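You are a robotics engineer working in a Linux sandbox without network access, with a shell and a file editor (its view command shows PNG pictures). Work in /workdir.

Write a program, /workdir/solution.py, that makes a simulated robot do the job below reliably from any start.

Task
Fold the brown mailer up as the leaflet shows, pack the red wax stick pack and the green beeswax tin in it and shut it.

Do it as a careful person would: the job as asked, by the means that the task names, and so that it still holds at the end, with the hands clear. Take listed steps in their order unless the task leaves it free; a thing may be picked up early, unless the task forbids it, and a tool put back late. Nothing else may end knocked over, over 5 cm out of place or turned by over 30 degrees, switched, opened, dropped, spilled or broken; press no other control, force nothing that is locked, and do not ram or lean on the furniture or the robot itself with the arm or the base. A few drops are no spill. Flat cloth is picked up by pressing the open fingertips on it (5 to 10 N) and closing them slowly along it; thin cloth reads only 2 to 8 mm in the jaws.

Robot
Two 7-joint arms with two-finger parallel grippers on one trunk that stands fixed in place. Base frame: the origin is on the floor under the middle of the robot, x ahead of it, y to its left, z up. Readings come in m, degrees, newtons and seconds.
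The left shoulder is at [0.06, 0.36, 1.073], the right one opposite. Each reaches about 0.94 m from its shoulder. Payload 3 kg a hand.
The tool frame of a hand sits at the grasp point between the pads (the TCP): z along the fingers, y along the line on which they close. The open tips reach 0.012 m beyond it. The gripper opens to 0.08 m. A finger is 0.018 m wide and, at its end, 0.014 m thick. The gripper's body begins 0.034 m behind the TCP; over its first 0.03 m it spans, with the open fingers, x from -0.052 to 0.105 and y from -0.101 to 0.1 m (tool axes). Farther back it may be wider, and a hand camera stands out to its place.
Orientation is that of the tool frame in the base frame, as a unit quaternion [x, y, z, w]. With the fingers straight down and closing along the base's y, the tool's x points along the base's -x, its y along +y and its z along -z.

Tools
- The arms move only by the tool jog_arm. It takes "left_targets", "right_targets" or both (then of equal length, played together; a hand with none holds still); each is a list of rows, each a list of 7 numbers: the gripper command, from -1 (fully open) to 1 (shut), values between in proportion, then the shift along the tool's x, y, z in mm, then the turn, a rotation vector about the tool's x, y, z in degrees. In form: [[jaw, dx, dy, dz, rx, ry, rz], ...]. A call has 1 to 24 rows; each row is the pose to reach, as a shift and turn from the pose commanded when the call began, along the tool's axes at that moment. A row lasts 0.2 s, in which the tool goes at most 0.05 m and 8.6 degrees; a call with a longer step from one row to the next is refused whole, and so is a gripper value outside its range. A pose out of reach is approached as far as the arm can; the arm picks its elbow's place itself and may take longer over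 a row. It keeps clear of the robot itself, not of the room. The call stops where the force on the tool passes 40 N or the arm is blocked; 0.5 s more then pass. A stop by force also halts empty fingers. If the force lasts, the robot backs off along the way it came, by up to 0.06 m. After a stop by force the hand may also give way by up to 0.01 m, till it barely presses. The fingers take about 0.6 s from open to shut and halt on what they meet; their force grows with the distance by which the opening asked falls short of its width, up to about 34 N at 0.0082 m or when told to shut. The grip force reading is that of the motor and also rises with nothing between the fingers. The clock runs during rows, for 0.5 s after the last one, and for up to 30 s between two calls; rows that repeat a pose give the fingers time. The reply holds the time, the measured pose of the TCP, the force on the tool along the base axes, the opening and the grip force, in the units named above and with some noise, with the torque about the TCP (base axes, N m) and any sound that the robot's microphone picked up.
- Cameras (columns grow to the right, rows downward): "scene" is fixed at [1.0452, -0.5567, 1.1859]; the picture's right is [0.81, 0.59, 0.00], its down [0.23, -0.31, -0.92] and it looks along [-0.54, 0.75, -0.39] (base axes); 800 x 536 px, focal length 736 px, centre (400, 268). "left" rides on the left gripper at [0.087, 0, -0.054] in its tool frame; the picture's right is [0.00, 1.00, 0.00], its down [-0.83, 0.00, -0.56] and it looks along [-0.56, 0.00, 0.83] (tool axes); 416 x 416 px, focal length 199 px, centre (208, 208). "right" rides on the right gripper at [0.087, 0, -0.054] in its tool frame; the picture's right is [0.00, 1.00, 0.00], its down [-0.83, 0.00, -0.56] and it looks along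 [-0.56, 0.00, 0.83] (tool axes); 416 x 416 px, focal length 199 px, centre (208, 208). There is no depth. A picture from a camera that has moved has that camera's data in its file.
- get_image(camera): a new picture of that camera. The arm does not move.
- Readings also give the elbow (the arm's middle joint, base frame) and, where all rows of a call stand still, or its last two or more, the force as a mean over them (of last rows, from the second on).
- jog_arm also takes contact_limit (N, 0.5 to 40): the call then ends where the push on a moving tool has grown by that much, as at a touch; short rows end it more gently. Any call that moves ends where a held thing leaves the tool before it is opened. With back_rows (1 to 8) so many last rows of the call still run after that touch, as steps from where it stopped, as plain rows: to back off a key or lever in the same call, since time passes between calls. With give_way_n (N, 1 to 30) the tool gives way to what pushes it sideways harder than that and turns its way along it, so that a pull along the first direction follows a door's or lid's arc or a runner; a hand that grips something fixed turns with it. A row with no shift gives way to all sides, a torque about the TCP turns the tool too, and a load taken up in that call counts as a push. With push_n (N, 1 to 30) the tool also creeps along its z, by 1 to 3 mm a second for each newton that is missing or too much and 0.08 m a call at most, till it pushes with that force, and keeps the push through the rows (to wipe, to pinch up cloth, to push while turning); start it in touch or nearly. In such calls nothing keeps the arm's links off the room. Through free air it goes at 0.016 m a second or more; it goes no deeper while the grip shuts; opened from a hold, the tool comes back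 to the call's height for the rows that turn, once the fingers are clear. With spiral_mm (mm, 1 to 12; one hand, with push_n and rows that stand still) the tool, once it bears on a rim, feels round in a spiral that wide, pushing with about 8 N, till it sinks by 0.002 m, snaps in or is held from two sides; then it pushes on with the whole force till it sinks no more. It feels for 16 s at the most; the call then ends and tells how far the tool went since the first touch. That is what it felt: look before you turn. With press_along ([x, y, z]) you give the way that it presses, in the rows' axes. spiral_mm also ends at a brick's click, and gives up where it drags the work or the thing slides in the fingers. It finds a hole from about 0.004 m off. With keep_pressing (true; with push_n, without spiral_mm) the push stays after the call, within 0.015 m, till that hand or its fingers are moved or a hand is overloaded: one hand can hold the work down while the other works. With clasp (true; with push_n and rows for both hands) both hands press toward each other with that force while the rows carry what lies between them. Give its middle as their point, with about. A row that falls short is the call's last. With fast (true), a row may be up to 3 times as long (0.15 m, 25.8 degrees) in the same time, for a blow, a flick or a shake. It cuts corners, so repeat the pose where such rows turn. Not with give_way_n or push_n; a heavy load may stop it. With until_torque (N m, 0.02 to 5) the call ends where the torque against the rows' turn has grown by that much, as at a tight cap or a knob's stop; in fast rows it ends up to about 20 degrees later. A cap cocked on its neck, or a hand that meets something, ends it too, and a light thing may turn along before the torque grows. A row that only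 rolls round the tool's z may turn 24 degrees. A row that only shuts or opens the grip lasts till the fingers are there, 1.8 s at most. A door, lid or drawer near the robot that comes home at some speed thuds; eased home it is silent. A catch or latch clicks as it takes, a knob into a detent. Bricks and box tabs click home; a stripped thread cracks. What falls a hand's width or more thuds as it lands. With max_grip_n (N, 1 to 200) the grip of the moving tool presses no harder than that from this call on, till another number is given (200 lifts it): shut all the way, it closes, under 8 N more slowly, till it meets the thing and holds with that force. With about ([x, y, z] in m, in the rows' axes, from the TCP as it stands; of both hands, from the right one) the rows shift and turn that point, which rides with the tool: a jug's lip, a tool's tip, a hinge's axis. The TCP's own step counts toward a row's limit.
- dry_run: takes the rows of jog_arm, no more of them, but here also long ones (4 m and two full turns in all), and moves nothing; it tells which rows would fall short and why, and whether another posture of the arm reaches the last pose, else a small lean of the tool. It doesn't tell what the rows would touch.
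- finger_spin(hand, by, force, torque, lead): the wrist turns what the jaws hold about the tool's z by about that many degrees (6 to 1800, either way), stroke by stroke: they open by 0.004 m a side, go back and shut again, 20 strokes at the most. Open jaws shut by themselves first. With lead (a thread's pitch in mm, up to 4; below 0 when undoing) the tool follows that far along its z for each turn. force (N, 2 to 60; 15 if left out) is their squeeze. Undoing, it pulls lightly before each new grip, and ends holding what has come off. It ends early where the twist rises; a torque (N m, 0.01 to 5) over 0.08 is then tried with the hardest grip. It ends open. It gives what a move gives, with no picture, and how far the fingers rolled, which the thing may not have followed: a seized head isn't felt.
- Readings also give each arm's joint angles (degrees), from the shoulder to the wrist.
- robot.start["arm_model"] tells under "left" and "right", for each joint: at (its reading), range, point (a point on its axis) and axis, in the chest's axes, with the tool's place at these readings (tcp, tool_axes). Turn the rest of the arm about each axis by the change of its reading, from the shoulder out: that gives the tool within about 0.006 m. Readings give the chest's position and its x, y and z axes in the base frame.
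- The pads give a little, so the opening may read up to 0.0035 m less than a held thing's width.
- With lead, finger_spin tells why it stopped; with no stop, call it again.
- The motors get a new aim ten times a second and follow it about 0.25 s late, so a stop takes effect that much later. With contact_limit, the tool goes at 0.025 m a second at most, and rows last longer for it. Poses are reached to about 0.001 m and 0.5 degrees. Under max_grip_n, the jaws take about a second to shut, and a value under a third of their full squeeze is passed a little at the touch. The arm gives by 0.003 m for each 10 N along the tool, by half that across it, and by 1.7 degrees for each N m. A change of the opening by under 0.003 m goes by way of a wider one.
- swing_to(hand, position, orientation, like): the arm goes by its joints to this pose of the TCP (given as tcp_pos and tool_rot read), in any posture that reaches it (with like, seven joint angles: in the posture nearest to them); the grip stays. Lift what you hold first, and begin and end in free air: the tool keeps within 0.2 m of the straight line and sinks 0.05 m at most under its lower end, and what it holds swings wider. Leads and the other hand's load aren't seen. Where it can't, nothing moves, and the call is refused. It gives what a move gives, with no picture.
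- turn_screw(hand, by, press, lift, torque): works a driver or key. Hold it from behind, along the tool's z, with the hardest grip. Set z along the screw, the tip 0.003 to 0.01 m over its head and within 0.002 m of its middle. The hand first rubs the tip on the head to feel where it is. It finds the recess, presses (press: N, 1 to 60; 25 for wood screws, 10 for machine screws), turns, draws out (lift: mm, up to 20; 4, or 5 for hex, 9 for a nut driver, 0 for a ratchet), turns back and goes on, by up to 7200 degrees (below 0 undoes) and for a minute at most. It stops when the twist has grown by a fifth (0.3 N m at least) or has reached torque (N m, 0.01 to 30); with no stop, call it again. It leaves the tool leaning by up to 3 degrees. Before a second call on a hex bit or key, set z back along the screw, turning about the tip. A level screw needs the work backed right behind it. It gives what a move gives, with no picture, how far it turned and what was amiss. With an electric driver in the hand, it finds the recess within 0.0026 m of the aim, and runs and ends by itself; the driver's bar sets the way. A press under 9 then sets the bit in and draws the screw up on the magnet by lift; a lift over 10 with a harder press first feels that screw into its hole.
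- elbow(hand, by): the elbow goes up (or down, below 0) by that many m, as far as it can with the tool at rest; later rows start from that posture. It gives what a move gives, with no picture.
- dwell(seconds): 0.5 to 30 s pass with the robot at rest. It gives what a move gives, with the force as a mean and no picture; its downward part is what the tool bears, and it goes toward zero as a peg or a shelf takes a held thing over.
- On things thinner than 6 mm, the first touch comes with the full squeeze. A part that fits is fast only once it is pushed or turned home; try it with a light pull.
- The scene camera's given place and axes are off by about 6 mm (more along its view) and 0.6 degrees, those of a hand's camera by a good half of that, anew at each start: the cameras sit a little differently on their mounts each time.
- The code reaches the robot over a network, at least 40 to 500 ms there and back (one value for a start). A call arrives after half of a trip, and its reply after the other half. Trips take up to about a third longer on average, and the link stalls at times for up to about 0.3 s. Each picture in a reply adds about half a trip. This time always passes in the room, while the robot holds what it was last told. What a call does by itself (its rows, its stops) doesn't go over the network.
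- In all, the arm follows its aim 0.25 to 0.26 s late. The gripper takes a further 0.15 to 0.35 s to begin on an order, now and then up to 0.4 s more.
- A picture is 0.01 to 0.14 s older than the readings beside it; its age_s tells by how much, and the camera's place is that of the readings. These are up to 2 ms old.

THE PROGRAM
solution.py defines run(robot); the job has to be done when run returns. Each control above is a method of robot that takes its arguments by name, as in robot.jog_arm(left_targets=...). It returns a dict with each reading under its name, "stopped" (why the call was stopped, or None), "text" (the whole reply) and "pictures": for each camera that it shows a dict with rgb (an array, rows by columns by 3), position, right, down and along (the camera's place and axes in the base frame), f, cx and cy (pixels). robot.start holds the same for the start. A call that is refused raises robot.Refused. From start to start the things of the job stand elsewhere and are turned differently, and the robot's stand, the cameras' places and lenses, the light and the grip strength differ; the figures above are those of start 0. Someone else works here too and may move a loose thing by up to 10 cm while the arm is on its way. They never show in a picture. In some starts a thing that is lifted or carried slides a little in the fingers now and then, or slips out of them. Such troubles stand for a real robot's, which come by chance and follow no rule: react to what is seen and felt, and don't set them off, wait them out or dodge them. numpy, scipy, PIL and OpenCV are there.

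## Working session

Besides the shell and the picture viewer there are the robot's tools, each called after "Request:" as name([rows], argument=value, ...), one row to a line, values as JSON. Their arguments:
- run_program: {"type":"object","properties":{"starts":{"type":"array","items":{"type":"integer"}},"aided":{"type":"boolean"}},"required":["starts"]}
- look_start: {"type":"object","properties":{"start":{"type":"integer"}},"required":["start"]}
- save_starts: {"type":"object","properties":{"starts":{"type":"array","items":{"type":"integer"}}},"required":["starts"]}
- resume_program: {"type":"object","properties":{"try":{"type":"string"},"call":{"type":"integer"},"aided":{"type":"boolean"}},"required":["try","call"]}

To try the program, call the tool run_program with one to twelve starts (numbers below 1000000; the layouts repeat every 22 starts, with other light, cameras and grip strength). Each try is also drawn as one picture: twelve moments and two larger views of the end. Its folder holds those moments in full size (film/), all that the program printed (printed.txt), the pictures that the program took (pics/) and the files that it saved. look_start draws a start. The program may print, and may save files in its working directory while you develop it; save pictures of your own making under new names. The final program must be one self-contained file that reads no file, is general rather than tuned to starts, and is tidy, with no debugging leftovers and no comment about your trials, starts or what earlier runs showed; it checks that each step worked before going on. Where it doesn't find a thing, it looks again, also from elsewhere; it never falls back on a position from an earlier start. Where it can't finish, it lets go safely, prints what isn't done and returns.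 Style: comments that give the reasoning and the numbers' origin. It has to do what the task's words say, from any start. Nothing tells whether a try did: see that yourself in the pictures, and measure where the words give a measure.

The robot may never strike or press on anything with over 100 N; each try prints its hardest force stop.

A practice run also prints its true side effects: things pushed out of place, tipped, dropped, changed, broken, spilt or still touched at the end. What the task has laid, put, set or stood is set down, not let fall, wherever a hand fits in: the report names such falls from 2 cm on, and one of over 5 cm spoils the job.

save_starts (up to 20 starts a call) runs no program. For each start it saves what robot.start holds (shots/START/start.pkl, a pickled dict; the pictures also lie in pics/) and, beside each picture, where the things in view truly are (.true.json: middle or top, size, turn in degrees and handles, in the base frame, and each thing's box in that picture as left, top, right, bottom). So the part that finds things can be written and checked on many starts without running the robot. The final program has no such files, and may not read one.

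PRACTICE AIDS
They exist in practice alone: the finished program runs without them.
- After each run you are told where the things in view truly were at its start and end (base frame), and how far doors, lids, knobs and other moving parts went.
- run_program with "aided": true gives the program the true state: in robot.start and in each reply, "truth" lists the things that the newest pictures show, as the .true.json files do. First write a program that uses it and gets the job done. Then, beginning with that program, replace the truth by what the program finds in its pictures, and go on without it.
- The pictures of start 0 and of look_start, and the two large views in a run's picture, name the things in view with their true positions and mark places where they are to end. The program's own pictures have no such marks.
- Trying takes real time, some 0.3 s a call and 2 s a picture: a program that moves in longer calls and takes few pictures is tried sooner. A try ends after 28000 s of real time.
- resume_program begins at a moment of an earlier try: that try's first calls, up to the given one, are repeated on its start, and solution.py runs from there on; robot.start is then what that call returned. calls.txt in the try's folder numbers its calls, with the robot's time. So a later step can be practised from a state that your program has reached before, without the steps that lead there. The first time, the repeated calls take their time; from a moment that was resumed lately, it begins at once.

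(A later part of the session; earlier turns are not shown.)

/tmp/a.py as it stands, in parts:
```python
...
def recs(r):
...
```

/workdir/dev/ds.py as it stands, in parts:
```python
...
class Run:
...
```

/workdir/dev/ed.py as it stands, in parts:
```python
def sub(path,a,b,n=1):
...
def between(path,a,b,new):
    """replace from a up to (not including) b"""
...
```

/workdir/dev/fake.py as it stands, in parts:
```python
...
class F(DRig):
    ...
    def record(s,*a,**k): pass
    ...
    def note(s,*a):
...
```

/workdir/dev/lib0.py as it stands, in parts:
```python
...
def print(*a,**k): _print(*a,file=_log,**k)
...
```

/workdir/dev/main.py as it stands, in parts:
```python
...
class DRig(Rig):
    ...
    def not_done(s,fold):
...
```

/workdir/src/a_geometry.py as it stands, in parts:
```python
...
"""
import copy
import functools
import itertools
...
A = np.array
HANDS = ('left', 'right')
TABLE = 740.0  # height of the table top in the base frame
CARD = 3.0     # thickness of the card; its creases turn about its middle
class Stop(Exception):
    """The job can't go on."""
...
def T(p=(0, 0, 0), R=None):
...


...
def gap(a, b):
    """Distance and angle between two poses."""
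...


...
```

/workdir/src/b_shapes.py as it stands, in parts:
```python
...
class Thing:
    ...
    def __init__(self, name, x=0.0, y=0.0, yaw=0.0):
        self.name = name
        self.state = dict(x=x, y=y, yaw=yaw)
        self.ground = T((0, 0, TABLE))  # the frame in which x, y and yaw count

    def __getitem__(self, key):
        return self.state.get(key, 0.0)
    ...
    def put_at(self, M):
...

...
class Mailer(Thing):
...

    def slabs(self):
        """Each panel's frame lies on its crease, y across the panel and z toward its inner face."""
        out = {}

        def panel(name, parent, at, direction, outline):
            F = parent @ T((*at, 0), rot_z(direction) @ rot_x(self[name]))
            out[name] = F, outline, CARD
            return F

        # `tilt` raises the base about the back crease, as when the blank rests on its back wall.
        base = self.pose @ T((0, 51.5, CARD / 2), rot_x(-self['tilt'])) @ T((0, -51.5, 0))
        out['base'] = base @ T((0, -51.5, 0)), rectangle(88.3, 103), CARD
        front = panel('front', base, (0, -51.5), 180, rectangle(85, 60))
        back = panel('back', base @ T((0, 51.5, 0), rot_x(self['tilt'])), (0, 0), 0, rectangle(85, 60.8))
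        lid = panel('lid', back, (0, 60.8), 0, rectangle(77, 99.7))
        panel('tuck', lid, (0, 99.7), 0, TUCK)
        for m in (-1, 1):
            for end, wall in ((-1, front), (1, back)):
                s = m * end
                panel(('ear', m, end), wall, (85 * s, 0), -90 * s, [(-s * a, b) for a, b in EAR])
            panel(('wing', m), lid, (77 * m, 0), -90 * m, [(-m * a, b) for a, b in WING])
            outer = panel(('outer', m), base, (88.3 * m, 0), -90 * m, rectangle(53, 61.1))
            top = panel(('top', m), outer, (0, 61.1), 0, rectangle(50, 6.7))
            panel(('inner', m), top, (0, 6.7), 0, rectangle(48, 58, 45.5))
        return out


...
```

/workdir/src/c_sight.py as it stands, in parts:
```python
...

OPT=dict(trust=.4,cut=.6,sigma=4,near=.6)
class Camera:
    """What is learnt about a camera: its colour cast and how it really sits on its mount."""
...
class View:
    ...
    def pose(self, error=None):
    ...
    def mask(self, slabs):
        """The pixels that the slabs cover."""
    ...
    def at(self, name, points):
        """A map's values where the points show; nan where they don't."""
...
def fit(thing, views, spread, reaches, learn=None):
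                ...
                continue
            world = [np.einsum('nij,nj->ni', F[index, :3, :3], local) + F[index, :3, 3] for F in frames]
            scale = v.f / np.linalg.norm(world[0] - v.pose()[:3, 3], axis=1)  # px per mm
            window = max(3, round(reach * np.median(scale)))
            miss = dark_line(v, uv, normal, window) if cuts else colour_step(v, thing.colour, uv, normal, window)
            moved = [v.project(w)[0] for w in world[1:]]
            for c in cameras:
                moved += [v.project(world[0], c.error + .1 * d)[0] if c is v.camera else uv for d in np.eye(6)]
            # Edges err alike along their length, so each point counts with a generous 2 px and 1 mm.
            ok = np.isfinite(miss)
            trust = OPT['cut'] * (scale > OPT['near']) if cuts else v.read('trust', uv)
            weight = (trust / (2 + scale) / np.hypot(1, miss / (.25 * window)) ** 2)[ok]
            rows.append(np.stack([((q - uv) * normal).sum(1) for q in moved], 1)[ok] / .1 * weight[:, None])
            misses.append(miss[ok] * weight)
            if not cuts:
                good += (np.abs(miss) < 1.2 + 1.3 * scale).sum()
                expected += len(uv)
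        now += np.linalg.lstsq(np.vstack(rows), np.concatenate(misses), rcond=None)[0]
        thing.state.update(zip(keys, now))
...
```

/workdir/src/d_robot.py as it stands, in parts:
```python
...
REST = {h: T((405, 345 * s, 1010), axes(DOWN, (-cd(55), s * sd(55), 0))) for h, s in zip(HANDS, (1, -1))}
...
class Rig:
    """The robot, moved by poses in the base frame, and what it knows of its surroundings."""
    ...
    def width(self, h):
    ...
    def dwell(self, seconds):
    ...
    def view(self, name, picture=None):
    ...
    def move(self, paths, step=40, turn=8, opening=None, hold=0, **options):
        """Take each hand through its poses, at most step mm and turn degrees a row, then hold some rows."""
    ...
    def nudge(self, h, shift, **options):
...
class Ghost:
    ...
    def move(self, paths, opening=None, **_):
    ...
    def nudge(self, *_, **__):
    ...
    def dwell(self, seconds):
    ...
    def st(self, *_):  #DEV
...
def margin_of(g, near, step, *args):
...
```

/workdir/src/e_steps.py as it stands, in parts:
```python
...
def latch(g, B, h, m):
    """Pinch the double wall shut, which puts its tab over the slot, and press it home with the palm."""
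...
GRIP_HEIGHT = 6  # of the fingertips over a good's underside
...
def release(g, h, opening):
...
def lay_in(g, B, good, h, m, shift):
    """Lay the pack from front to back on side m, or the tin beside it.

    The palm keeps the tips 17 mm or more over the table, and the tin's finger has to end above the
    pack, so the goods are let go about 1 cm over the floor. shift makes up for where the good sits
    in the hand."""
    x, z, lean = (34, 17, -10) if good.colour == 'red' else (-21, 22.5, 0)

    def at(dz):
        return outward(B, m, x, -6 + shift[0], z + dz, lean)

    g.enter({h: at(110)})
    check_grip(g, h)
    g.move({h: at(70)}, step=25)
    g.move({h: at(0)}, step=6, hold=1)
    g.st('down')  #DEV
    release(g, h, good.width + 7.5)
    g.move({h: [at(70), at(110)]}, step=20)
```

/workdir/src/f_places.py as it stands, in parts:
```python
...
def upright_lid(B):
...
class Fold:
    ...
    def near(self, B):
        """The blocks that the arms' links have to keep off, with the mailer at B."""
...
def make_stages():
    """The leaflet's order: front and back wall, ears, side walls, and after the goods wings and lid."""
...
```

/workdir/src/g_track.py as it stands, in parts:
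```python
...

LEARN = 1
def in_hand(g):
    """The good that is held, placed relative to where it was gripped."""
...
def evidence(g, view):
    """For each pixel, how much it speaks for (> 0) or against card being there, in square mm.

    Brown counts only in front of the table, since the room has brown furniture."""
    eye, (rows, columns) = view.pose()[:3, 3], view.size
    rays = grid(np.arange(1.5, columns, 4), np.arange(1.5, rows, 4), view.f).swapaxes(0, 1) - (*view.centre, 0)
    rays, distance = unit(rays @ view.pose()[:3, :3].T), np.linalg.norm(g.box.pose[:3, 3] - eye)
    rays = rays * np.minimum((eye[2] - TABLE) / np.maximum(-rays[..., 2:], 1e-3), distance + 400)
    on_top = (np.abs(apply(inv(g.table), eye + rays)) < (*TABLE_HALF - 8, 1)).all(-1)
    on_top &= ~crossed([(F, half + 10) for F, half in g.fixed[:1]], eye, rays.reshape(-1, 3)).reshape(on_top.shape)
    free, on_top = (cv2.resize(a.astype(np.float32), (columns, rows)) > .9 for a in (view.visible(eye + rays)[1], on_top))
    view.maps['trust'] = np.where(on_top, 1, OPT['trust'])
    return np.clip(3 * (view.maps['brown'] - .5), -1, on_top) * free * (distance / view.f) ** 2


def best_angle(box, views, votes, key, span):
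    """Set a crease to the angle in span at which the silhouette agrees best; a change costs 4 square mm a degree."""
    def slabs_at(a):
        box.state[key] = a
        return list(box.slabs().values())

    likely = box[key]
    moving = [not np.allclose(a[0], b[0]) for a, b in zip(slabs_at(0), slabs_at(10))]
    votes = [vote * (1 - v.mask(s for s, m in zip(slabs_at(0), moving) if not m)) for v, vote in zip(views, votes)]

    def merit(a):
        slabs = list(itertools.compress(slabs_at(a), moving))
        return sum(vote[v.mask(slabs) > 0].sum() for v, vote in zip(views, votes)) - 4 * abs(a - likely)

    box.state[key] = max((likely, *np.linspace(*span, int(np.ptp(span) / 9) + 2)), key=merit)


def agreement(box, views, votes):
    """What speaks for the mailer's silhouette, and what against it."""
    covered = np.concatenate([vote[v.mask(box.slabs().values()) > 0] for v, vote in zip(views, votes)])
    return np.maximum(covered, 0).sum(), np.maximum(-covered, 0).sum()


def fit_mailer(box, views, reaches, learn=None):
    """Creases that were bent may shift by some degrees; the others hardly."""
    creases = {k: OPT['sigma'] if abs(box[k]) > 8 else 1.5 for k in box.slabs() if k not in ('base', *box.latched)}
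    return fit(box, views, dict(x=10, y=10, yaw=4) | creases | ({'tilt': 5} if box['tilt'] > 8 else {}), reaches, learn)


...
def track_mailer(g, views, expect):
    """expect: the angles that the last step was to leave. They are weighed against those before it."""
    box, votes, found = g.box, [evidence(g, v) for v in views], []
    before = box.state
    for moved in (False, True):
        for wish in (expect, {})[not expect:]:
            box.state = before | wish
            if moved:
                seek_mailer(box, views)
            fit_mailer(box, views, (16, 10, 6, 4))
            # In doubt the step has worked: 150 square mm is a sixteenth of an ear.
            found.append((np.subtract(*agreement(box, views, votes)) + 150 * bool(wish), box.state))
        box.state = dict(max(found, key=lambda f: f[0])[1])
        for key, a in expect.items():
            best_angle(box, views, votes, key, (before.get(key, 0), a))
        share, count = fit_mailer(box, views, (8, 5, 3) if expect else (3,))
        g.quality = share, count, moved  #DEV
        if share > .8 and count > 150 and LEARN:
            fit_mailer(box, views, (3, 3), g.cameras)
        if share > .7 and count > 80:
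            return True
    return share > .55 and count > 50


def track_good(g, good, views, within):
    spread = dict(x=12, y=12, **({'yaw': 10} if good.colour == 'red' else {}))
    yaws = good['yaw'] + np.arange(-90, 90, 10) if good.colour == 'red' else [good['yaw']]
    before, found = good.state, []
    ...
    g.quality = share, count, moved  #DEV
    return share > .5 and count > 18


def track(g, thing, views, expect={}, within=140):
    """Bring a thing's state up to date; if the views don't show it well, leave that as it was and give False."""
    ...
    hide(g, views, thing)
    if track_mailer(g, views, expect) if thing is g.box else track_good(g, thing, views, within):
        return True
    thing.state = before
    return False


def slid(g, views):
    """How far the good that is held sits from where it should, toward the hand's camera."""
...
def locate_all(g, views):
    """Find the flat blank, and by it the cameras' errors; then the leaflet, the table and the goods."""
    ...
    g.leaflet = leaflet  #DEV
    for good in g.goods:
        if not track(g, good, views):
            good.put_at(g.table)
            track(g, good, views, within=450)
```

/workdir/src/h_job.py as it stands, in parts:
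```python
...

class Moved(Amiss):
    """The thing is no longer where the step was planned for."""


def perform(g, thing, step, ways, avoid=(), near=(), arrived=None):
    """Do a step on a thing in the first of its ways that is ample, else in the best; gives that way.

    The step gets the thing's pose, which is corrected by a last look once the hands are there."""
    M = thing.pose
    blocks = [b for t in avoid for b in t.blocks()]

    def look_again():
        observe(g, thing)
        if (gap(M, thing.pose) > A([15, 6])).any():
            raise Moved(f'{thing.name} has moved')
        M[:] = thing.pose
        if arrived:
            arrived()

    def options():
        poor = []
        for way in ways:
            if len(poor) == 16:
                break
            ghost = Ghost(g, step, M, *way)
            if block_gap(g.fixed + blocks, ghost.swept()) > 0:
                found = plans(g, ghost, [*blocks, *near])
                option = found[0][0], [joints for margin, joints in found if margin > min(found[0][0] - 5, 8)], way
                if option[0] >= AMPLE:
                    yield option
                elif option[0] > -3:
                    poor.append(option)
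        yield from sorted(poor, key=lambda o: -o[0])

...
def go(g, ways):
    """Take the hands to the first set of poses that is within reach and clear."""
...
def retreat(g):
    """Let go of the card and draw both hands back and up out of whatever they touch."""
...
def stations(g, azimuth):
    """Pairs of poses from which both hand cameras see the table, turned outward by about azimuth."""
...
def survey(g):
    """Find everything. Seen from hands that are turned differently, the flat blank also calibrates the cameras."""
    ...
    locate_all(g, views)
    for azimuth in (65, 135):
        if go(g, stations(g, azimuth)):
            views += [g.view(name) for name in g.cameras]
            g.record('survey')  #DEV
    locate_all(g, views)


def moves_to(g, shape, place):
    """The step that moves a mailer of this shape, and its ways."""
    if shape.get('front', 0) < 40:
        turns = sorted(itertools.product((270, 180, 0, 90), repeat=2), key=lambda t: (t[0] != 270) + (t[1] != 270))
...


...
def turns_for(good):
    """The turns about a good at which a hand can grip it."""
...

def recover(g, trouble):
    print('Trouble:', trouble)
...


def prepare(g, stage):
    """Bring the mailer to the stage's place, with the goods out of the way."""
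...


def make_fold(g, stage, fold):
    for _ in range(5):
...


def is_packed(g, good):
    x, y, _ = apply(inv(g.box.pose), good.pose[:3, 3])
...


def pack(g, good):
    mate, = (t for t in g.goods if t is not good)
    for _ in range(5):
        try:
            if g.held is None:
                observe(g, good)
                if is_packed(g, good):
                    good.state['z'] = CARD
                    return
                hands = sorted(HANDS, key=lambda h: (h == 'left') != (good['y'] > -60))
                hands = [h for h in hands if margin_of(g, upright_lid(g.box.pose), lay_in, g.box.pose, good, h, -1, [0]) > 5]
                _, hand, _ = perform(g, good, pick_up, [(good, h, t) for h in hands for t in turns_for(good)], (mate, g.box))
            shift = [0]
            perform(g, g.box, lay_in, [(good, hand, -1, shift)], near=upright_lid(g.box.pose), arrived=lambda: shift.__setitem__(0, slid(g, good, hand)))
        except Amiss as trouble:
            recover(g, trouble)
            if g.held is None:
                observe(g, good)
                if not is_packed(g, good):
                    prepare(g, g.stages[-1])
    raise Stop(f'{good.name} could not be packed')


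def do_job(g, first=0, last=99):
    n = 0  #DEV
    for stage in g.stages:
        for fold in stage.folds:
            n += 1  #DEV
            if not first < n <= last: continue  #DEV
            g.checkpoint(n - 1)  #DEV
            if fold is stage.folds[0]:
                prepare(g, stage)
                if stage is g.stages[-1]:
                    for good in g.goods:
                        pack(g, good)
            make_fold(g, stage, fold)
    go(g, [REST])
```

```bash
cd /workdir/dev; cat ed.py; echo ----; cat ds.py; echo ----; cat w2.py; echo ----; cat W; echo ----; cat w5.py; echo ---; cat w6.py; echo ---; cat w8.py; echo ---; cat fake.py; echo ---; cat t7.py; echo ---; cat F; cat ../solution.py; ls ..; ls ../tries 2>/dev/null | tail -3; df -h /workdir | tail -1
```

```text
def sub(path,a,b,n=1):
    path='/workdir/'+{'a':'src/a_geometry.py','b':'src/b_shapes.py','c':'src/c_sight.py','d':'src/d_robot.py','e':'src/e_steps.py','f':'src/f_places.py','g':'src/g_track.py','h':'src/h_job.py'}.get(path,path)
    s=open(path).read(); assert a in s,(path,a); open(path,'w').write(s.replace(a,b) if n==0 else s.replace(a,b,n))
def between(path,a,b,new):
    """replace from a up to (not including) b"""
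    p='/workdir/'+{'a':'src/a_geometry.py','b':'src/b_shapes.py','c':'src/c_sight.py','d':'src/d_robot.py','e':'src/e_steps.py','f':'src/f_places.py','g':'src/g_track.py','h':'src/h_job.py'}.get(path,path)
    s=open(p).read(); i=s.index(a); j=s.index(b,i) if b else len(s); open(p,'w').write(s[:i]+new+s[j:])
----
"""Recorded looks of the runs, for offline work on the sight."""
import sys,os,pickle,json,glob,time; os.environ['OMP_NUM_THREADS']=os.environ['OPENBLAS_NUM_THREADS']='1'
sys.path.insert(0,'/workdir/src'); sys.path.insert(0,'/workdir/dev'); cwd=os.getcwd(); os.chdir('/tmp')
import main,g_track
from main import *
os.chdir(cwd); cv2.setNumThreads(1)
RUNS=[f'077_start{i}' for i in (7,11,15,3,10,13,0,2,4,14)]
class Run:
    def __init__(s,name):
        s.dir=glob.glob(f'/workdir/runs/{name}')[0]; s.name=name; s.recs=pickle.load(open(s.dir+'/recs.pkl','rb'))
        s.cameras=Cameras()
        s.files={c:sorted(glob.glob(f'{s.dir}/pics/*_{c}.png'),key=lambda f:int(os.path.basename(f).split('_')[0])) for c in s.cameras}
    def picture(s,i,c):
        k=sorted({r['pics'][c] for r in s.recs}).index(s.recs[i]['pics'][c]); f=s.files[c][k][:-4]
        p=json.load(open(f+'.json')) if os.path.exists(f+'.json') else json.load(open(f'{s.dir}/pics/000_{c}.json'))
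        p['rgb']=cv2.imread(f+'.png')[...,::-1]; return p
    def views(s,i):
        b=s.recs[i]['balls']
        return [View(s.cameras[c],s.picture(i,c),in_sight(c,b)) for c in s.cameras]
    def truth(s,i):
        out=[Mailer('m'),*make_goods()]
        for t in out: t.state.update(true_state(s.recs[i]['things'],t.colour))
        return out
    def load_cams(s): s.cameras=pickle.load(open(s.dir+'/cp0.pkl','rb'))['cams']
def wire(im,v,things,col=None):
    for t in things:
        for F,o,th in t.slabs().values():
            P=apply(F,np.c_[o,np.full(len(o),th/2*(t.colour!='brown'))])
            if (apply(inv(v.pose()),P)[:,2]>15).all(): cv2.polylines(im,[np.round(v.project(P)[0]*8).astype(np.int32)],1,col or (0,255,255),1,cv2.LINE_AA,3)
    return im
def crop(im,v,thing,size=300,least=110):
    P=np.vstack([apply(F,np.c_[o,np.zeros(len(o))]) for F,o,_ in thing.slabs().values()]); uv=np.clip(v.project(P)[0],0,im.shape[1::-1])
    c=(uv.min(0)+uv.max(0))/2; r=max(np.ptp(uv,axis=0).max()/2+12,least/2); k=size/2/r
    return cv2.warpAffine(im,A([[k,0,size/2-k*c[0]],[0,k,size/2-k*c[1]]]),(size,size),flags=cv2.INTER_CUBIC if k>1 else cv2.INTER_AREA)
def mosaic(ims,cols,path='/workdir/pics/v.png'):
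    ims=list(ims)
    while len(ims)%cols: ims.append(ims[0]*0)
    cv2.imwrite(path,np.vstack([np.hstack(ims[i:i+cols]) for i in range(0,len(ims),cols)]))
def label(im,t): cv2.putText(im,t,(3,14),0,.45,(0,255,255),1,cv2.LINE_AA); return im
if __name__=='__main__':
    r=Run(sys.argv[1]); r.load_cams(); ims=[]; size=int(sys.argv[3])
    for i in map(int,sys.argv[4:]):
        for v in r.views(i):
            im=np.ascontiguousarray(r.picture(i,v.camera.name)['rgb'][...,::-1]); t=r.truth(i)
            if 'w' in sys.argv[2]: wire(im,v,t)
            ims.append(label(crop(im,v,t[0],size),f"{i} {r.recs[i]['step']} {'after' if r.recs[i].get('expect') else ''}"))
    mosaic(ims,6)
----
"""Chain of observations over a recorded run."""
from ds import *
import g_track as G
OPT.update(eval('dict('+os.environ.get('O','')+')'))
class Gs: pass
FOLDS=[f for s in make_stages() for f in s.folds]; rng=np.random.default_rng(1)
def err(t,tr,keys=()):
    D=inv(tr.pose)@t.pose
    if t.colour!='brown': return f"({D[0,3]:.1f},{D[1,3]:.1f},{wrap(yaw_of(D),180)*(t.colour=='red'):.0f})"
    return f"({D[0,3]:.1f},{D[1,3]:.1f},{yaw_of(D):.1f})"+''.join(f" {SHORT.get(k,k)}{t[k]:.0f}/{tr[k]:.0f}" for k in [*NAMES,'tilt'] if abs(t[k]-tr[k])>(3.5 if k in('front','back','tilt') else 12) or k in keys)
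def setup(r):
    path=r.dir+'/w2.pkl'; g=Gs(); g.box,g.goods,g.held,g.table,g.fixed=Mailer('m'),make_goods(),None,None,[]; g.note=lambda *a:0; g.cameras=r.cameras; G.LEARN='nolearn' not in sys.argv[1]
    if os.path.exists(path) and 'fresh' not in sys.argv: r.cameras,g.table,g.fixed,st=pickle.load(open(path,'rb')); g.cameras=r.cameras; [setattr(t,'state',s) for t,s in zip((g.box,*g.goods),st)]; return g
    vs=r.views(0); G.locate_all(g,vs); print(r.name,'first',*[err(t,tr) for t,tr in zip((g.box,*g.goods),r.truth(0))])
    vs+=r.views(1)+r.views(2); G.locate_all(g,vs); print(r.name,'survey',*[err(t,tr) for t,tr in zip((g.box,*g.goods),r.truth(2))])
    pickle.dump((r.cameras,g.table,g.fixed,[t.state for t in(g.box,*g.goods)]),open(path,'wb')); return g
def chain(name,what):
    r=Run(name); g=setup(r); things={t.colour:t for t in(g.box,*g.goods)}; out=[]
    for i in range(3,len(r.recs)):
        rec=r.recs[i]; t=things[rec['what']]; g.held=things.get(rec['held']); tr={x.colour:x for x in r.truth(i)}; was={x.colour:x for x in r.truth(i-1)}
        if tr['brown']['tilt']>45: break
        if g.held:
            h=min(HANDS,key=lambda h:np.linalg.norm(rec['hands'][h][:2,3]-tr['brown'].pose[:2,3])); g.pose=lambda h:rec['hands'][h]; g.grasp=h,inv(over(np.eye(4),0,8*(g.held.colour=='red'),0))
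            d=G.slid(g,r.views(i)); x=tr[g.held.colour]; out.append(f"   slid {d:.1f} {A(g.quality)} true {apply(inv(G.in_hand(g).pose),(x['x'],x['y'],TABLE+x['z']))}")
        b=rec['belief'][t.colour]
        if t.colour!='brown' or np.hypot(b['x']-was[t.colour]['x'],b['y']-was[t.colour]['y'])>12: t.state.update({k:b[k] for k in('x','y','yaw')})
        for c in('red','green'):
            if c not in what: things[c].state.update({k:tr[c][k] for k in('x','y','yaw','z')})
        if 'brown' not in what: g.box.state=dict(tr['brown'].state)
        if t.colour not in what: continue
        ex=rec['expect'] or {}; t0=time.time()
        if ex: ex=[f for f in FOLDS if f.step.__name__==rec['step'] and set(ex)<=set(f.leaves)] ; ex=ex[0].leaves if ex else {}
        if rec['step']=='lay_in' and t.colour!='brown' and np.hypot(tr[t.colour]['x']-g.box['x'],tr[t.colour]['y']-g.box['y'])<70: t.put_at(g.box.pose@T((-34 if t.colour=='red' else 21,0,0),rot_z(90))); t.state['z']=3
        if 'shift' in what: a=rng.uniform(0,360); d=rng.uniform(15,100); t.state.update(x=t['x']+d*cd(a),y=t['y']+d*sd(a),yaw=t['yaw']+rng.uniform(-25,25))
        ok=G.track(g,t,r.views(i),ex)
        out.append(f"{i} {rec['step']}{'+' if rec['expect'] else ''} {t.colour[0]} {'' if ok else 'LOST '}q{','.join(f'{q:.2f}' if q<2 else f'{q:.0f}' for q in g.quality)} {err(t,tr[t.colour],ex)}")
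        for m in(-1,1):
            if g.box['outer',m]>80 and g.box['top',m]>70: ks=[('outer',m),('top',m),('inner',m),('ear',m,1),('ear',m,-1)]; g.box.latched+=tuple(ks); g.box.state.update(dict.fromkeys(ks,90))
        r.recs[i]['mine']=dict(t.state); D=inv(tr[t.colour].pose)@t.pose; r.recs[i]['err']=(*D[:2,3],yaw_of(D),ok,*g.quality)
        if 'shift' in what and (not ok or np.hypot(*D[:2,3])>8): t.state=dict(tr[t.colour].state)
    pickle.dump(r.recs,open(r.dir+'/mine.pkl','wb'))
    return out
if __name__=='__main__':
    for n in sys.argv[2:]:
        if n!='fresh': t=time.time(); print(*chain('077_start'+n if len(n)<3 else n,sys.argv[1]),f'{time.time()-t:.0f}s',sep='\n' if 'v' in sys.argv[1] else ' | ')
----
#!/bin/bash
cd /workdir/dev; w=$1; shift
for s in "7 11 15 10" "13 3 0 2 4 14"; do python3 w2.py $w $s $@ >/tmp/o$(echo $s|cut -c1).txt & done; wait; python3 w5.py; echo; cat /tmp/o7.txt /tmp/o1.txt > /tmp/o.txt
----
from ds import *
E=[]; ang={}; bad=[]
for n in sys.argv[1:] or RUNS:
    r=Run(n); recs=pickle.load(open(r.dir+'/mine.pkl','rb'))
    for i,c in enumerate(recs):
        if 'err' in c and c['what']=='brown':
            if not c['err'][3]: bad.append(f'{n[9:]}:{i}LOST')
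            if not c.get('expect') and i<len(recs)-1:
                E.append(c['err'][:3])
                if np.abs(c['err'][:2]).max()>2.6: bad.append(f"{n[9:]}:{i}{A(c['err'][:2])}")
            t=r.truth(i)[0]
            for k in NAMES:
                if abs(t[k])>5:
                    e=c['mine'].get(k,0)-t[k]; ang.setdefault(k if isinstance(k,str) else k[0],[]).append(e)
                    if abs(e)>(4.5 if k in('front','back') else 12): bad.append(f"{n[9:]}:{i}{SHORT[k]}{c['mine'].get(k,0):.0f}/{t[k]:.0f}")
np.set_printoptions(precision=2); print('pose',np.mean(E,0),np.std(E,0),np.abs(E).max(0),*[f'{k} {np.mean(e):.1f}±{np.std(e):.1f}' for k,e in ang.items()]); print('  ',*bad[:40])
---
from w2 import *
ims=[]; size=int(sys.argv[1])
for n,i in [a.split(':') for a in sys.argv[2:]]:
    r=Run('077_start'+n if len(n)<3 else n); g=setup(r); i=int(i); t=Mailer(''); t.state=pickle.load(open(r.dir+'/mine.pkl','rb'))[i]['mine']
    for v in r.views(i):
        im=np.ascontiguousarray(r.picture(i,v.camera.name)['rgb'][...,::-1]); m=np.repeat(np.clip(v.maps['cut']*150+30*v.maps['brown'],0,255).astype(np.uint8)[...,None],3,2).copy()
        t=r.truth(i)[0]; _,_,uv,nn=cut_edges(v,t,8); e=dark_line(v,uv,nn,4) if len(uv) else []
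        for p,x in zip(uv,e): cv2.circle(im,tuple(np.round(p*8).astype(int)),12,(0,255,0) if abs(x)<1.5 else (255,200,0) if abs(x)<9 else (0,0,255),-1,shift=3)
        ims+=[label(crop(im,v,t,size),f'{n}:{i}'),crop(m,v,t,size)]
mosaic(ims,6)
---
from w2 import *
ims=[]
for n,i,key in eval(sys.argv[1]):
    r=Run(f'077_start{n}'); g=setup(r); tr=r.truth(i); g.box,g.goods=tr[0],tr[1:]; vs=r.views(i); G.hide(g,vs,g.box); votes=[G.evidence(g,v) for v in vs]; a0=g.box[key]
    print(n,i,key,a0)
    for v,vote in zip(vs,votes):
        o=[];c=[]
        for a in range(0,111,10):
            g.box.state[key]=a; o.append(vote[v.mask(g.box.slabs().values())>0].sum())
        print('  ',v.camera.name,(A(o)-o[0]).round().astype(int))
        g.box.state[key]=a0; im=np.ascontiguousarray(r.picture(i,v.camera.name)['rgb'][...,::-1]).astype(float); k=np.abs(vote).max()+1e-9
        im[...,1]+=np.maximum(vote,0)/k*80; im[...,0]+=np.maximum(-vote,0)/k*100; ims.append(crop(wire(np.clip(im,0,255).astype(np.uint8),v,[g.box]),v,g.box,400))
mosaic(ims,3)
---
"""Kinematic stand-in for the job's planning, offline."""
import sys,os; os.chdir('/tmp'); sys.path.insert(0,'/workdir/dev')
import main,h_job,e_steps
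from main import *
import tp
class F(DRig):
    def pose(s,h): return s.cmd[h] if hasattr(s,'cmd') else super().pose(h)
    def joints(s,h): return s.q[h]
    def width(s,h): return s.held.width-1 if s.held else s.open[h] if hasattr(s,'open') else 80
    def force(s,h): return A([0,0,3.])
    def jog(s,rows,**k):
        for h,ps in rows.items():
            for M in ps:
                s.q[h],e=s.arms[h].inverse(s.q[h],M)
                if e>4: s.short=max(s.short,e)
            s.cmd[h]=ps[-1]
    def press(s,*a,**k): pass
    def dwell(s,t): pass
    def st(s,*a): pass
    def record(s,*a,**k): pass
    def checkpoint(s,n): pass
    def take(s,r): return r
    def note(s,*a):
        if verbose or 'TROUBLE' in a[0]: print(*a)
        if 'aside' in a[0]: s.out.append(a[0].split()[1][0]+'('+','.join(a[0].split()[3::2])+')')
        if 'routes' in a[0] and any(r[1]<10 for r in a[1]): s.out.append('!'+str(min(r[1] for r in a[1])))
    def begin(s,step,M,margin,way):
        s.drawn.append((step.__name__,[(t.colour,list(t.slabs().values())) for t in (s.box,*s.goods)]))
        s.out.append(''.join(w[:2] for w in step.__name__.split('_'))+f'{margin:.0f}'+('*' if step.__name__[:2] in('dr','sl') else ''))
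        if verbose: print('==',step.__name__,round(margin),[a for a in way if isinstance(a,(str,int,tuple))])
verbose=sys.argv[1]=='v'
e_steps.latch=lambda *a:0
def observe(g,thing,expect=None):
    if expect: thing.state.update({k:a for k,a in expect.items() if a is not None})
    if thing is not g.box and g.out and g.out[-1].startswith('lain') and thing is g.lastheld: thing.put_at(g.box.pose@T((-34 if thing.colour=='red' else 21,0,0)))
    if g.held: g.lastheld=g.held
h_job.observe=observe; h_job.slid=lambda *a:0
for i in map(int,sys.argv[2:]):
    o=tp.setup(i); r=o.robot; r.Refused=KeyError; g=F(r); g.q={h:o.joints(h) for h in HANDS}; g.table,g.fixed,g.box,g.goods=o.table,o.fixed,o.box,o.goods; g.out=[]; g.drawn=[]; g.short=0; g.stages=make_stages(); g.lastheld=None
    def swing(hand,position,like,orientation): g.q[hand]=A(like); g.cmd[hand]=g.arms[hand].forward(A(like))[0]
    r.swing_to=lambda **k: swing(**k) or {'stopped':None}; t=time.time()
    try: g.out+=[str(int(go(g,stations(g,a)))) for a in(65,135)]; do_job(g)
    except (Stop,Amiss) as e: g.out.append(repr(e)); g.drawn.append(('end',[(t.colour,list(t.slabs().values())) for t in (g.box,*g.goods)])); g.out.append(str([A([*s.place[:2,3],yaw_of(s.place)]).round().tolist() for s in g.stages if s.place is not None]))
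    print(i,*g.out,f'short {g.short:.0f} {time.time()-t:.0f}s',flush=True)
    im=np.full((270,280,3),255,np.uint8); px=lambda p:np.round((apply(inv(g.table),p)[:,:2]*(1,-1)+(420,380))/3).astype(np.int32)
    cv2.polylines(im,[px(apply(g.table,[(a*305,b*285,0) for a,b in((1,1),(1,-1),(-1,-1),(-1,1))]))],1,(0,0,0)); cv2.polylines(im,[px(apply(tp.tables[i][0],[(-210,0,0),(210,0,0),(210,120,0),(-210,120,0)]))],1,(0,0,0))
    for k,(n,ts) in enumerate(g.drawn):
        for c,slabs in ts:
            col={'red':(0,0,255),'green':(0,160,0)}.get(c) or ((190,190,190) if k==0 else {'start_back':(255,120,0),'crease_front':(0,140,220),'fold_wing':(200,0,200),'end':(0,0,0)}.get(n))
            for F_,o_,_ in slabs if col else []: cv2.polylines(im,[px(apply(F_,np.c_[o_,np.zeros(len(o_))]))],1,col)
    for sy in(360,-360): cv2.circle(im,tuple(px(A([[60,sy,0]]))[0].tolist()),755//3,(200,200,0))
    cv2.putText(im,str(i),(2,16),0,.6,(0,0,0),2); cv2.imwrite(f'/tmp/plan{i}.png',im)
---
from tv import *
ims=[]; keep={}
for i in range(22):
    st,th,views=load(i); l=th.get('mailer leaflet'); t=time.time()
    m=Mailer('m'); m.put_at(search(views,'brown',*pattern_of(m,6,24),range(-180,180,5),6)[1]); fit(m,views,dict(x=30,y=30,yaw=10),(30,20,14,9,6,4,4),calibrate=True)
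    s,L=find_leaflet(views); s2,Tb=find_table(views,L,[m]); keep[i]=L,Tb; o=f'{i:2d} {s:.2f}'
    if l: D=inv(on_table(*tp(l)))@L; o+=f' {D[:2,3]} {yaw_of(D):.0f}'
    D=inv(Tb)@L; print(o,f'| {s2:.2f} {Tb[:2,3].round()} {yaw_of(Tb):.0f} leaf {D[:2,3].round()} {yaw_of(D):.0f}',f'{time.time()-t:.0f}s',(st3(m)-tp(th['brown mailer'])).round())
    P=apply(Tb,grid(np.arange(-420,420,3),np.arange(380,-400,-3)).transpose(1,0,2)); st_=[]
    for v in views:
        uv,seen=v.visible(P); im=cv2.remap(st['pictures'][v.camera.name]['rgb'][...,::-1].copy(),uv[...,0].astype('f4'),uv[...,1].astype('f4'),cv2.INTER_LINEAR).astype(float); im[~seen]=np.nan; st_.append(im)
    im=pooled(A(st_)).astype(np.uint8).copy(); px=lambda p:(int((p[0]+420)/3),int((380-p[1])/3))
    cv2.rectangle(im,px((-305,-285)),px((305,285)),(0,0,255)); cv2.line(im,*[px(apply(D,(x,0,0))) for x in (-210,210)],(0,255,0)); cv2.putText(im,str(i),(2,16),0,.6,(0,255,255),2); ims.append(im)
ims+=[ims[0]*0]*2
cv2.imwrite('/workdir/pics/v.png',np.vstack([np.hstack(ims[i:i+6]) for i in range(0,24,6)]))
pickle.dump(keep,open('tables.pkl','wb'))
---
#!/bin/bash
cd /workdir/dev; export OMP_NUM_THREADS=1 OPENBLAS_NUM_THREADS=1
echo $@ | tr ' ' '\n' | timeout 570 xargs -P2 -I{} sh -c 'python3 fake.py q {} 2>&1 | grep -v "^Trouble" | uniq | tail -4' | sed -E 's/ piup2. lain2.//g; s/ [a-z]+(2[0-9]|[3-5][0-9])\b//g; s/ 1 1//; s/short 0//' | cut -c1-300
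import sys, os
os.environ['OMP_NUM_THREADS']=os.environ['OPENBLAS_NUM_THREADS']='1'
sys.path.insert(0,'/workdir/dev')
import main
def run(robot):
    main.main(robot, strict=False)
__pycache__
dev
pics
runs
shots
solution.py
src
start0
/dev/vda        252G  2.7G   79G   4% /
```

```bash
cd /workdir/dev; python3 w8.py "[(3,6,'front'),(3,9,'front'),(2,4,'front')]"; grep -n "" /tmp/o.txt | sed -n '/077_start3/,+0p' | head; python3 - <<'E'
from ds import *
r=Run('077_start3')
for i,c in enumerate(r.recs[:22]): print(i,c['step'],c.get('what'),c.get('expect'))
E
```

```text
3 6 front 68.7
   scene [   0 2044 4362 6933 9585 9748 9750 9797 9784 9818 9820 9820]
   left [   0   34   64   77   54   26  -69 -102  -83  -87  -85 -145]
   right [    0  2435  5967 10576 15879 20352 20390 20456 20479 20509 20525 20525]
3 9 front 68.7
   scene [   0 2044 4362 6935 9587 9750 9752 9798 9786 9820 9822 9822]
   left [   0 -180 -172  257  863 1811 2965 4237 4891 3950 2972 2570]
   right [    0    40   824  2572  5348  9091 13887 19170 16542 16587 16574 16546]
2 4 front 70.0
   scene [    0  1997  4348  6937  9657 10722 10732 10747 10737 10738 10761 10761]
   left [   0  897 1488 1821 2001 2112 2139 2047 1928 1842 1774 1415]
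   right [    0  2483  6106 10594 15863 20208 20234 20335 20335 20335 20335 20335]
0  None None
1  None None
2  None None
3 set_aside red None
4 set_aside red None
5 start_front brown None
6 start_front brown {'front': 73}
7 set_aside green None
8 set_aside green None
9 drag_by_front brown None
10 drag_by_front brown None
11 start_back brown None
12 start_back brown {'tilt': 36, 'back': 0}
13 raise_back brown None
14 raise_back brown {'tilt': 0, 'back': 64}
15 crease_back brown None
16 crease_back brown {'back': 87}
17 drag_by_front brown None
18 drag_by_front brown None
19 crease_front brown None
20 crease_front brown {'front': 87}
21 fold_ear brown None
```

View /workdir/pics/v.png

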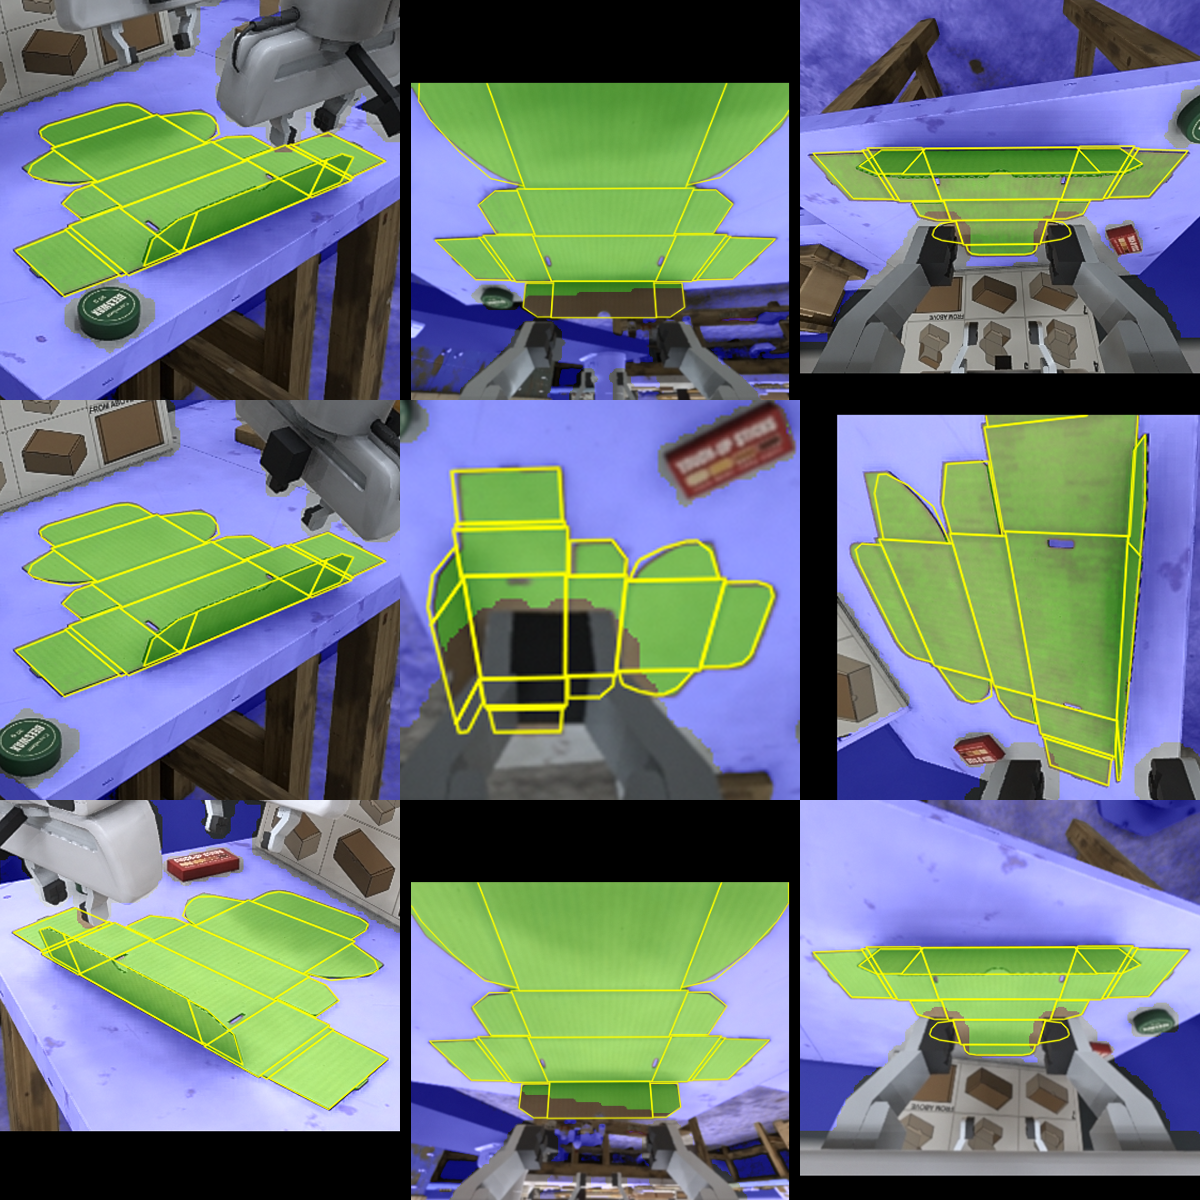

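```bash
cd /workdir/dev; cp -r ../src /tmp/src_bak_0330; python3 - <<'E'
from ed import *
between('g',"def best_angle(","def agreement(",'''def best_angle(box, views, votes, key, likely, span):
    """Set a crease to the angle in span at which the silhouette agrees best.

    The silhouette often fits a range of angles, so leaving the likely one costs 10 square mm a degree."""
    def slabs_at(a):
        box.state[key] = a
        return list(box.slabs().values())

    seen = box[key]
    moving = [not np.allclose(a[0], b[0]) for a, b in zip(slabs_at(0), slabs_at(10))]
    votes = [vote * (1 - v.mask(s for s, m in zip(slabs_at(0), moving) if not m)) for v, vote in zip(views, votes)]

    def merit(a):
        slabs = list(itertools.compress(slabs_at(a), moving))
        return sum(vote[v.mask(slabs) > 0].sum() for v, vote in zip(views, votes)) - 10 * abs(a - likely)

    box.state[key] = max((likely, seen, *np.linspace(*span, int(np.ptp(span) / 9) + 2)), key=merit)


''')
sub('g','''        for key, a in expect.items():
            best_angle(box, views, votes, key, (before.get(key, 0), a))
        share, count = fit_mailer(box, views, (8, 5, 3) if expect else (3,))
''','''        for key, a in expect.items():
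            best_angle(box, views, votes, key, a, (before.get(key, 0), a))
        if 'front' not in expect and 20 < before.get('front', 0) < 76:
            best_angle(box, views, votes, 'front', before['front'], (30, 80))  # it is seen against card from most sides
        share, count = fit_mailer(box, views, (6, 4, 3))
''')
E
./W v,brown
```

```text
pose [ 0.01  0.5  -0.  ] [1.48 0.87 0.27] [15.97  3.5   0.67] front 0.5±1.1 back 0.6±1.1 ear 0.7±5.4 outer -2.8±17.2 top -0.7±17.5 inner -4.4±18.5 wing 0.6±1.3 lid -3.3±1.6 tuck 1.0±1.4
   11:20F74/69 3:9[0.6 2.9] 3:18[-0.3  3.1] 3:19[-1.6  3.5] 3:29[-1.   2.9] 3:34LOST 3:34row-0/90 3:34rwt1/87 3:34riw1/92 3:37LOST 3:37[16.   0.1] 3:37row-0/90 3:37rwt1/87 3:37riw1/92 3:44LOST 3:44row-0/90 3:44rwt1/87 3:44riw1/92 0:34rwt90/47 0:34riw90/105 2:25lfe90/-13 2:26lfe90/-13 2:31LOST 2:31B91/82 2:31low-1/88 2:31lwt1/54 2:31liw1/102 4:34B92/86 4:34rwt90/49 4:34riw90/104 14:34rwt90/48 14:34riw90/105
```

```bash
cd /workdir/dev; python3 - <<'E'
from ed import *
sub('g','so leaving the likely one costs 10 square mm a degree."""','so leaving the likely one costs 10 square mm a degree, 300 at most."""')
sub('g','- 10 * abs(a - likely)','- 10 * min(abs(a - likely), 30)')
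sub('g','LEARN = 1\n','')
sub('g',' and LEARN:',':')
sub('g',"OPT['trust']",".4")
sub('g',"OPT['sigma']","4")
sub('c',"OPT=dict(trust=.4,cut=.6,sigma=4,near=.6)\n","")
sub('c',"            trust = OPT['cut'] * (scale > OPT['near']) if cuts","            trust = .6 * (scale > .6) if cuts")
sub('c',"            # Edges err alike along their length, so each point counts with a generous 2 px and 1 mm.\n","            # Edges err alike along their length, so each point counts with a generous 2 px and 1 mm.\n            # A cut edge has to be 2 px wide to show.\n")
sub('b',"        self.ground = T((0, 0, TABLE))  # the frame in which x, y and yaw count\n","        self.ground = T((0, 0, TABLE))  # the frame in which x, y and yaw count\n        self.missed = False  # whether the last look before a step failed to show it\n")
between('g',"    for good in g.goods:\n        if not track(g, good, views):",None,'''    for good in g.goods:
        if not track(g, good, views):
            good.put_at(g.table)
            good.missed = not track(g, good, views, within=450)
''')
between('h',"class Moved(Amiss)","def perform(",'''class Moved(Amiss):
    """The thing is no longer where the step was planned for."""


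def glance(g):
    views = [g.view(name) for name in g.cameras]
    g.record('glance')  #DEV
    return views


def look_round(g, thing, expect={}):
    """Look for a thing from above, with the hands turned this way and that."""
    views = []
    for azimuth in (65, 135, 100):
        if go(g, stations(g, azimuth)):
            views += glance(g)
            if track(g, thing, views, expect, within=450):
                return
    raise Stop(f'{thing.name} is nowhere to be seen')


def observe(g, thing, expect={}):
    """Find a thing again, and see whether the goods on the table are still in their places."""
    views = glance(g)
    if not track(g, thing, views, expect):
        look_round(g, thing, expect)
    for good in g.goods:
        if good not in (thing, g.held) and good['z'] == 0:
            track(g, good, views, sure=True)


''')
between('h',"    def look_again():","    def options():",'''    def look_again():
        views = glance(g)
        # If it fails to show twice running, and was found in between, it is only hidden by the hands.
        missed_before, thing.missed = thing.missed, not track(g, thing, views)
        if thing.missed and not missed_before or (gap(M, thing.pose) > A([15, 6])).any():
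            raise Moved(f'{thing.name} is not where it was')
        for good in avoid:
            place = good.pose
            if good is not g.box and track(g, good, views, sure=True) and gap(place, good.pose)[0] > 15:
                raise Moved(f'{good.name} is not where it was')
        M[:] = thing.pose
        if arrived:
            arrived(views)

''')
between('h',"    for azimuth in (65, 135):\n        if go(g, stations(g, azimuth)):\n            views += [g.view","def moves_to(",'''    for azimuth in (65, 135):
        if go(g, stations(g, azimuth)):
            views += glance(g)
    locate_all(g, views)
    for thing in (g.box, *g.goods):
        if not track(g, thing, views):
            look_round(g, thing)


''')
between('h',"def recover(","def prepare(",'''def set_down(g):
    """Lower the good that is held till it meets something, and let go."""
    h = g.grasp[0]
    with contextlib.suppress(Amiss):
        g.nudge(h, (0, 0, TABLE + GRIP_HEIGHT - g.cmd[h][2, 3]), step=5, contact_limit=6)
    g.held.put_at(in_hand(g).pose)
    release(g, h, g.held.width + 10)


def recover(g, trouble, keep=False):
    """Get the hands clear after a trouble. A good that is still held is set down, unless it is to be kept."""
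    print('Trouble:', trouble)
    g.note('TROUBLE', trouble)  #DEV
    if g.held:
        g.dwell(1)  # empty fingers close
        if g.width(g.grasp[0]) < g.held.width - 8:
            g.held.put_at(in_hand(g).pose)
            g.held = None
        elif not keep:
            set_down(g)
    if not isinstance(trouble, (Moved, Blocked)):
        retreat(g)
    elif isinstance(trouble, Blocked):
        go(g, [REST])


''')
between('h',"def make_fold(","def is_packed(",'''def is_made(g, fold):
    return all(g.box[k] >= a for k, a in fold.least.items()) and g.box['tilt'] + g.box['back'] >= .6 * fold.leaves.get('tilt', -1)


def make_fold(g, stage, fold):
    clicks = g.clicks
    for attempt in range(6):
        ways = sorted(fold.ways, key=lambda way: way != fold.way)
        try:
            perform(g, g.box, fold.step, ways, [t for t in g.goods if t['z'] == 0], fold.near(g.box.pose))
        except Amiss as trouble:
            recover(g, trouble)
            if isinstance(trouble, (Moved, Blocked)):
                observe(g, g.box)
                if isinstance(trouble, Blocked) or (gap(g.box.pose, stage.place) > A([25, 8])).any():
                    stage.place = None
                prepare(g, stage)
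                continue
        expect = fold.leaves
        if fold.step is roll_side:
            # Pictures can hardly tell a latched wall from one that stands half open, but the tab clicks.
            m = fold.way[1]
            if g.clicks > clicks:
                g.box.latch(m)
            expect = {} if g.clicks > clicks else {('outer', m): 88, ('top', m): 48, ('inner', m): 104}
        before = dict(g.box.state)
        observe(g, g.box, expect)
        if not is_made(g, fold) and fold.step is not roll_side:
            g.box.state.update({k: before.get(k, 0) for k in expect})
            look_round(g, g.box, expect)
        g.st('after', fold.name)  #DEV
        if is_made(g, fold):
            return
        g.not_done(fold)  #DEV
    raise Stop(f'{fold.name} would not fold')


''')
between('h',"def pack(",None,'''def pack(g, good):
    mate, = (t for t in g.goods if t is not good)
    for _ in range(7):
        try:
            if g.held is None:
                observe(g, good)
                if is_packed(g, good):
                    good.state['z'] = CARD
                    return
                good.state['z'] = 0
                hands = sorted(HANDS, key=lambda h: (h == 'left') != (good['y'] > -60))
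                hands = [h for h in hands if margin_of(g, upright_lid(g.box.pose), lay_in, g.box.pose, good, h, -1, [0]) > 5]
                perform(g, good, pick_up, [(good, h, t) for h in hands for t in turns_for(good)], (mate, g.box))
            shift = [0]
            perform(g, g.box, lay_in, [(good, g.grasp[0], -1, shift)], near=upright_lid(g.box.pose),
                    arrived=lambda views: shift.insert(0, slid(g, views)))
        except Amiss as trouble:
            recover(g, trouble, keep=True)
            observe(g, g.box)
            if g.held is None:
                observe(g, good)
                if not is_packed(g, good):
                    prepare(g, g.stages[-1])
    raise Stop(f'{good.name} could not be packed')


def do_job(g, todo):
    """Work through the stages, striking what is done off the list todo."""
    survey(g)
    for stage in g.stages:
        for fold in stage.folds:
            if g.skip(fold): continue  #DEV
            if fold is stage.folds[0]:
                prepare(g, stage)
                for good in g.goods if stage is g.stages[-1] else ():
                    pack(g, good)
                    todo.remove(good)
            make_fold(g, stage, fold)
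            todo.remove(fold)


def run(robot):
    g = Rig(robot)
    g.stages = make_stages()
    todo = [fold for stage in g.stages for fold in stage.folds] + list(g.goods)
    try:
        do_job(g, todo)
        go(g, [REST])
    except Exception as trouble:  # whatever it is, the hands have to end empty and clear
        g.failed(trouble)  #DEV
        if todo:
            print(f'Stopped: {trouble}. Not done:', ', '.join(dict.fromkeys(item.name for item in todo)))
        with contextlib.suppress(Amiss, robot.Refused):
            if g.held:
                set_down(g)
            retreat(g)
''')
sub('a','import copy\n','import contextlib\nimport copy\n')
sub('b','''    def slabs(self):
        """Each panel's''','''    def latch(self, m):
        creases = ('outer', m), ('top', m), ('inner', m), ('ear', m, -1), ('ear', m, 1)
        self.latched += creases
        self.state.update(dict.fromkeys(creases, 90))

    def slabs(self):
        """Each panel's''')
sub('g','def track_good(g, good, views, within):','def track_good(g, good, views, within, sure):')
sub('g','    return share > .5 and count > 18\n','    return share > .75 and count > 30 if sure else share > .5 and count > 18\n')
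sub('g','def track(g, thing, views, expect={}, within=140):','def track(g, thing, views, expect={}, within=140, sure=False):')
sub('g','''    if track_mailer(g, views, expect) if thing is g.box else track_good(g, thing, views, within):
        return True
    thing.state = before
    return False
''','''    found = track_mailer(g, views, expect) if thing is g.box else track_good(g, thing, views, within, sure)
    g.tracked(thing, found, expect, sure)  #DEV
    if not found:
        thing.state = before
    return found
''')
sub('g','''            good.missed = not track(g, good, views, within=450)''','''            track(g, good, views, within=450)''')
between('e','''    g.move({h: at(0)}, step=6, hold=1)
    g.st('down')''',None,'''    try:
        g.move({h: at(0)}, step=6, hold=1, contact_limit=6)
    except Amiss:
        # Low in the box it has met the floor or the other good, and may stay there.
        if g.pose(h)[2, 3] > at(20)[2, 3] or g.width(h) < good.width - 5:
            raise
    g.st('down')  #DEV
    release(g, h, good.width + 7.5)
    if g.real:
        good.put_at(in_hand(g, good).pose)
        good.state['z'] = CARD
    g.move({h: [at(70), at(110)]}, step=20)
''')
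E
grep -n "in_hand" ../src/*.py
```

```text
../src/e_steps.py:573:        good.put_at(in_hand(g, good).pose)
../src/g_track.py:8:def in_hand(g):
../src/g_track.py:17:    others = [in_hand(g) if t is g.held else t for t in (g.box, *g.goods) if t is not thing]
../src/g_track.py:131:    good = in_hand(g)
../src/h_job.py:295:    g.held.put_at(in_hand(g).pose)
../src/h_job.py:306:            g.held.put_at(in_hand(g).pose)
```

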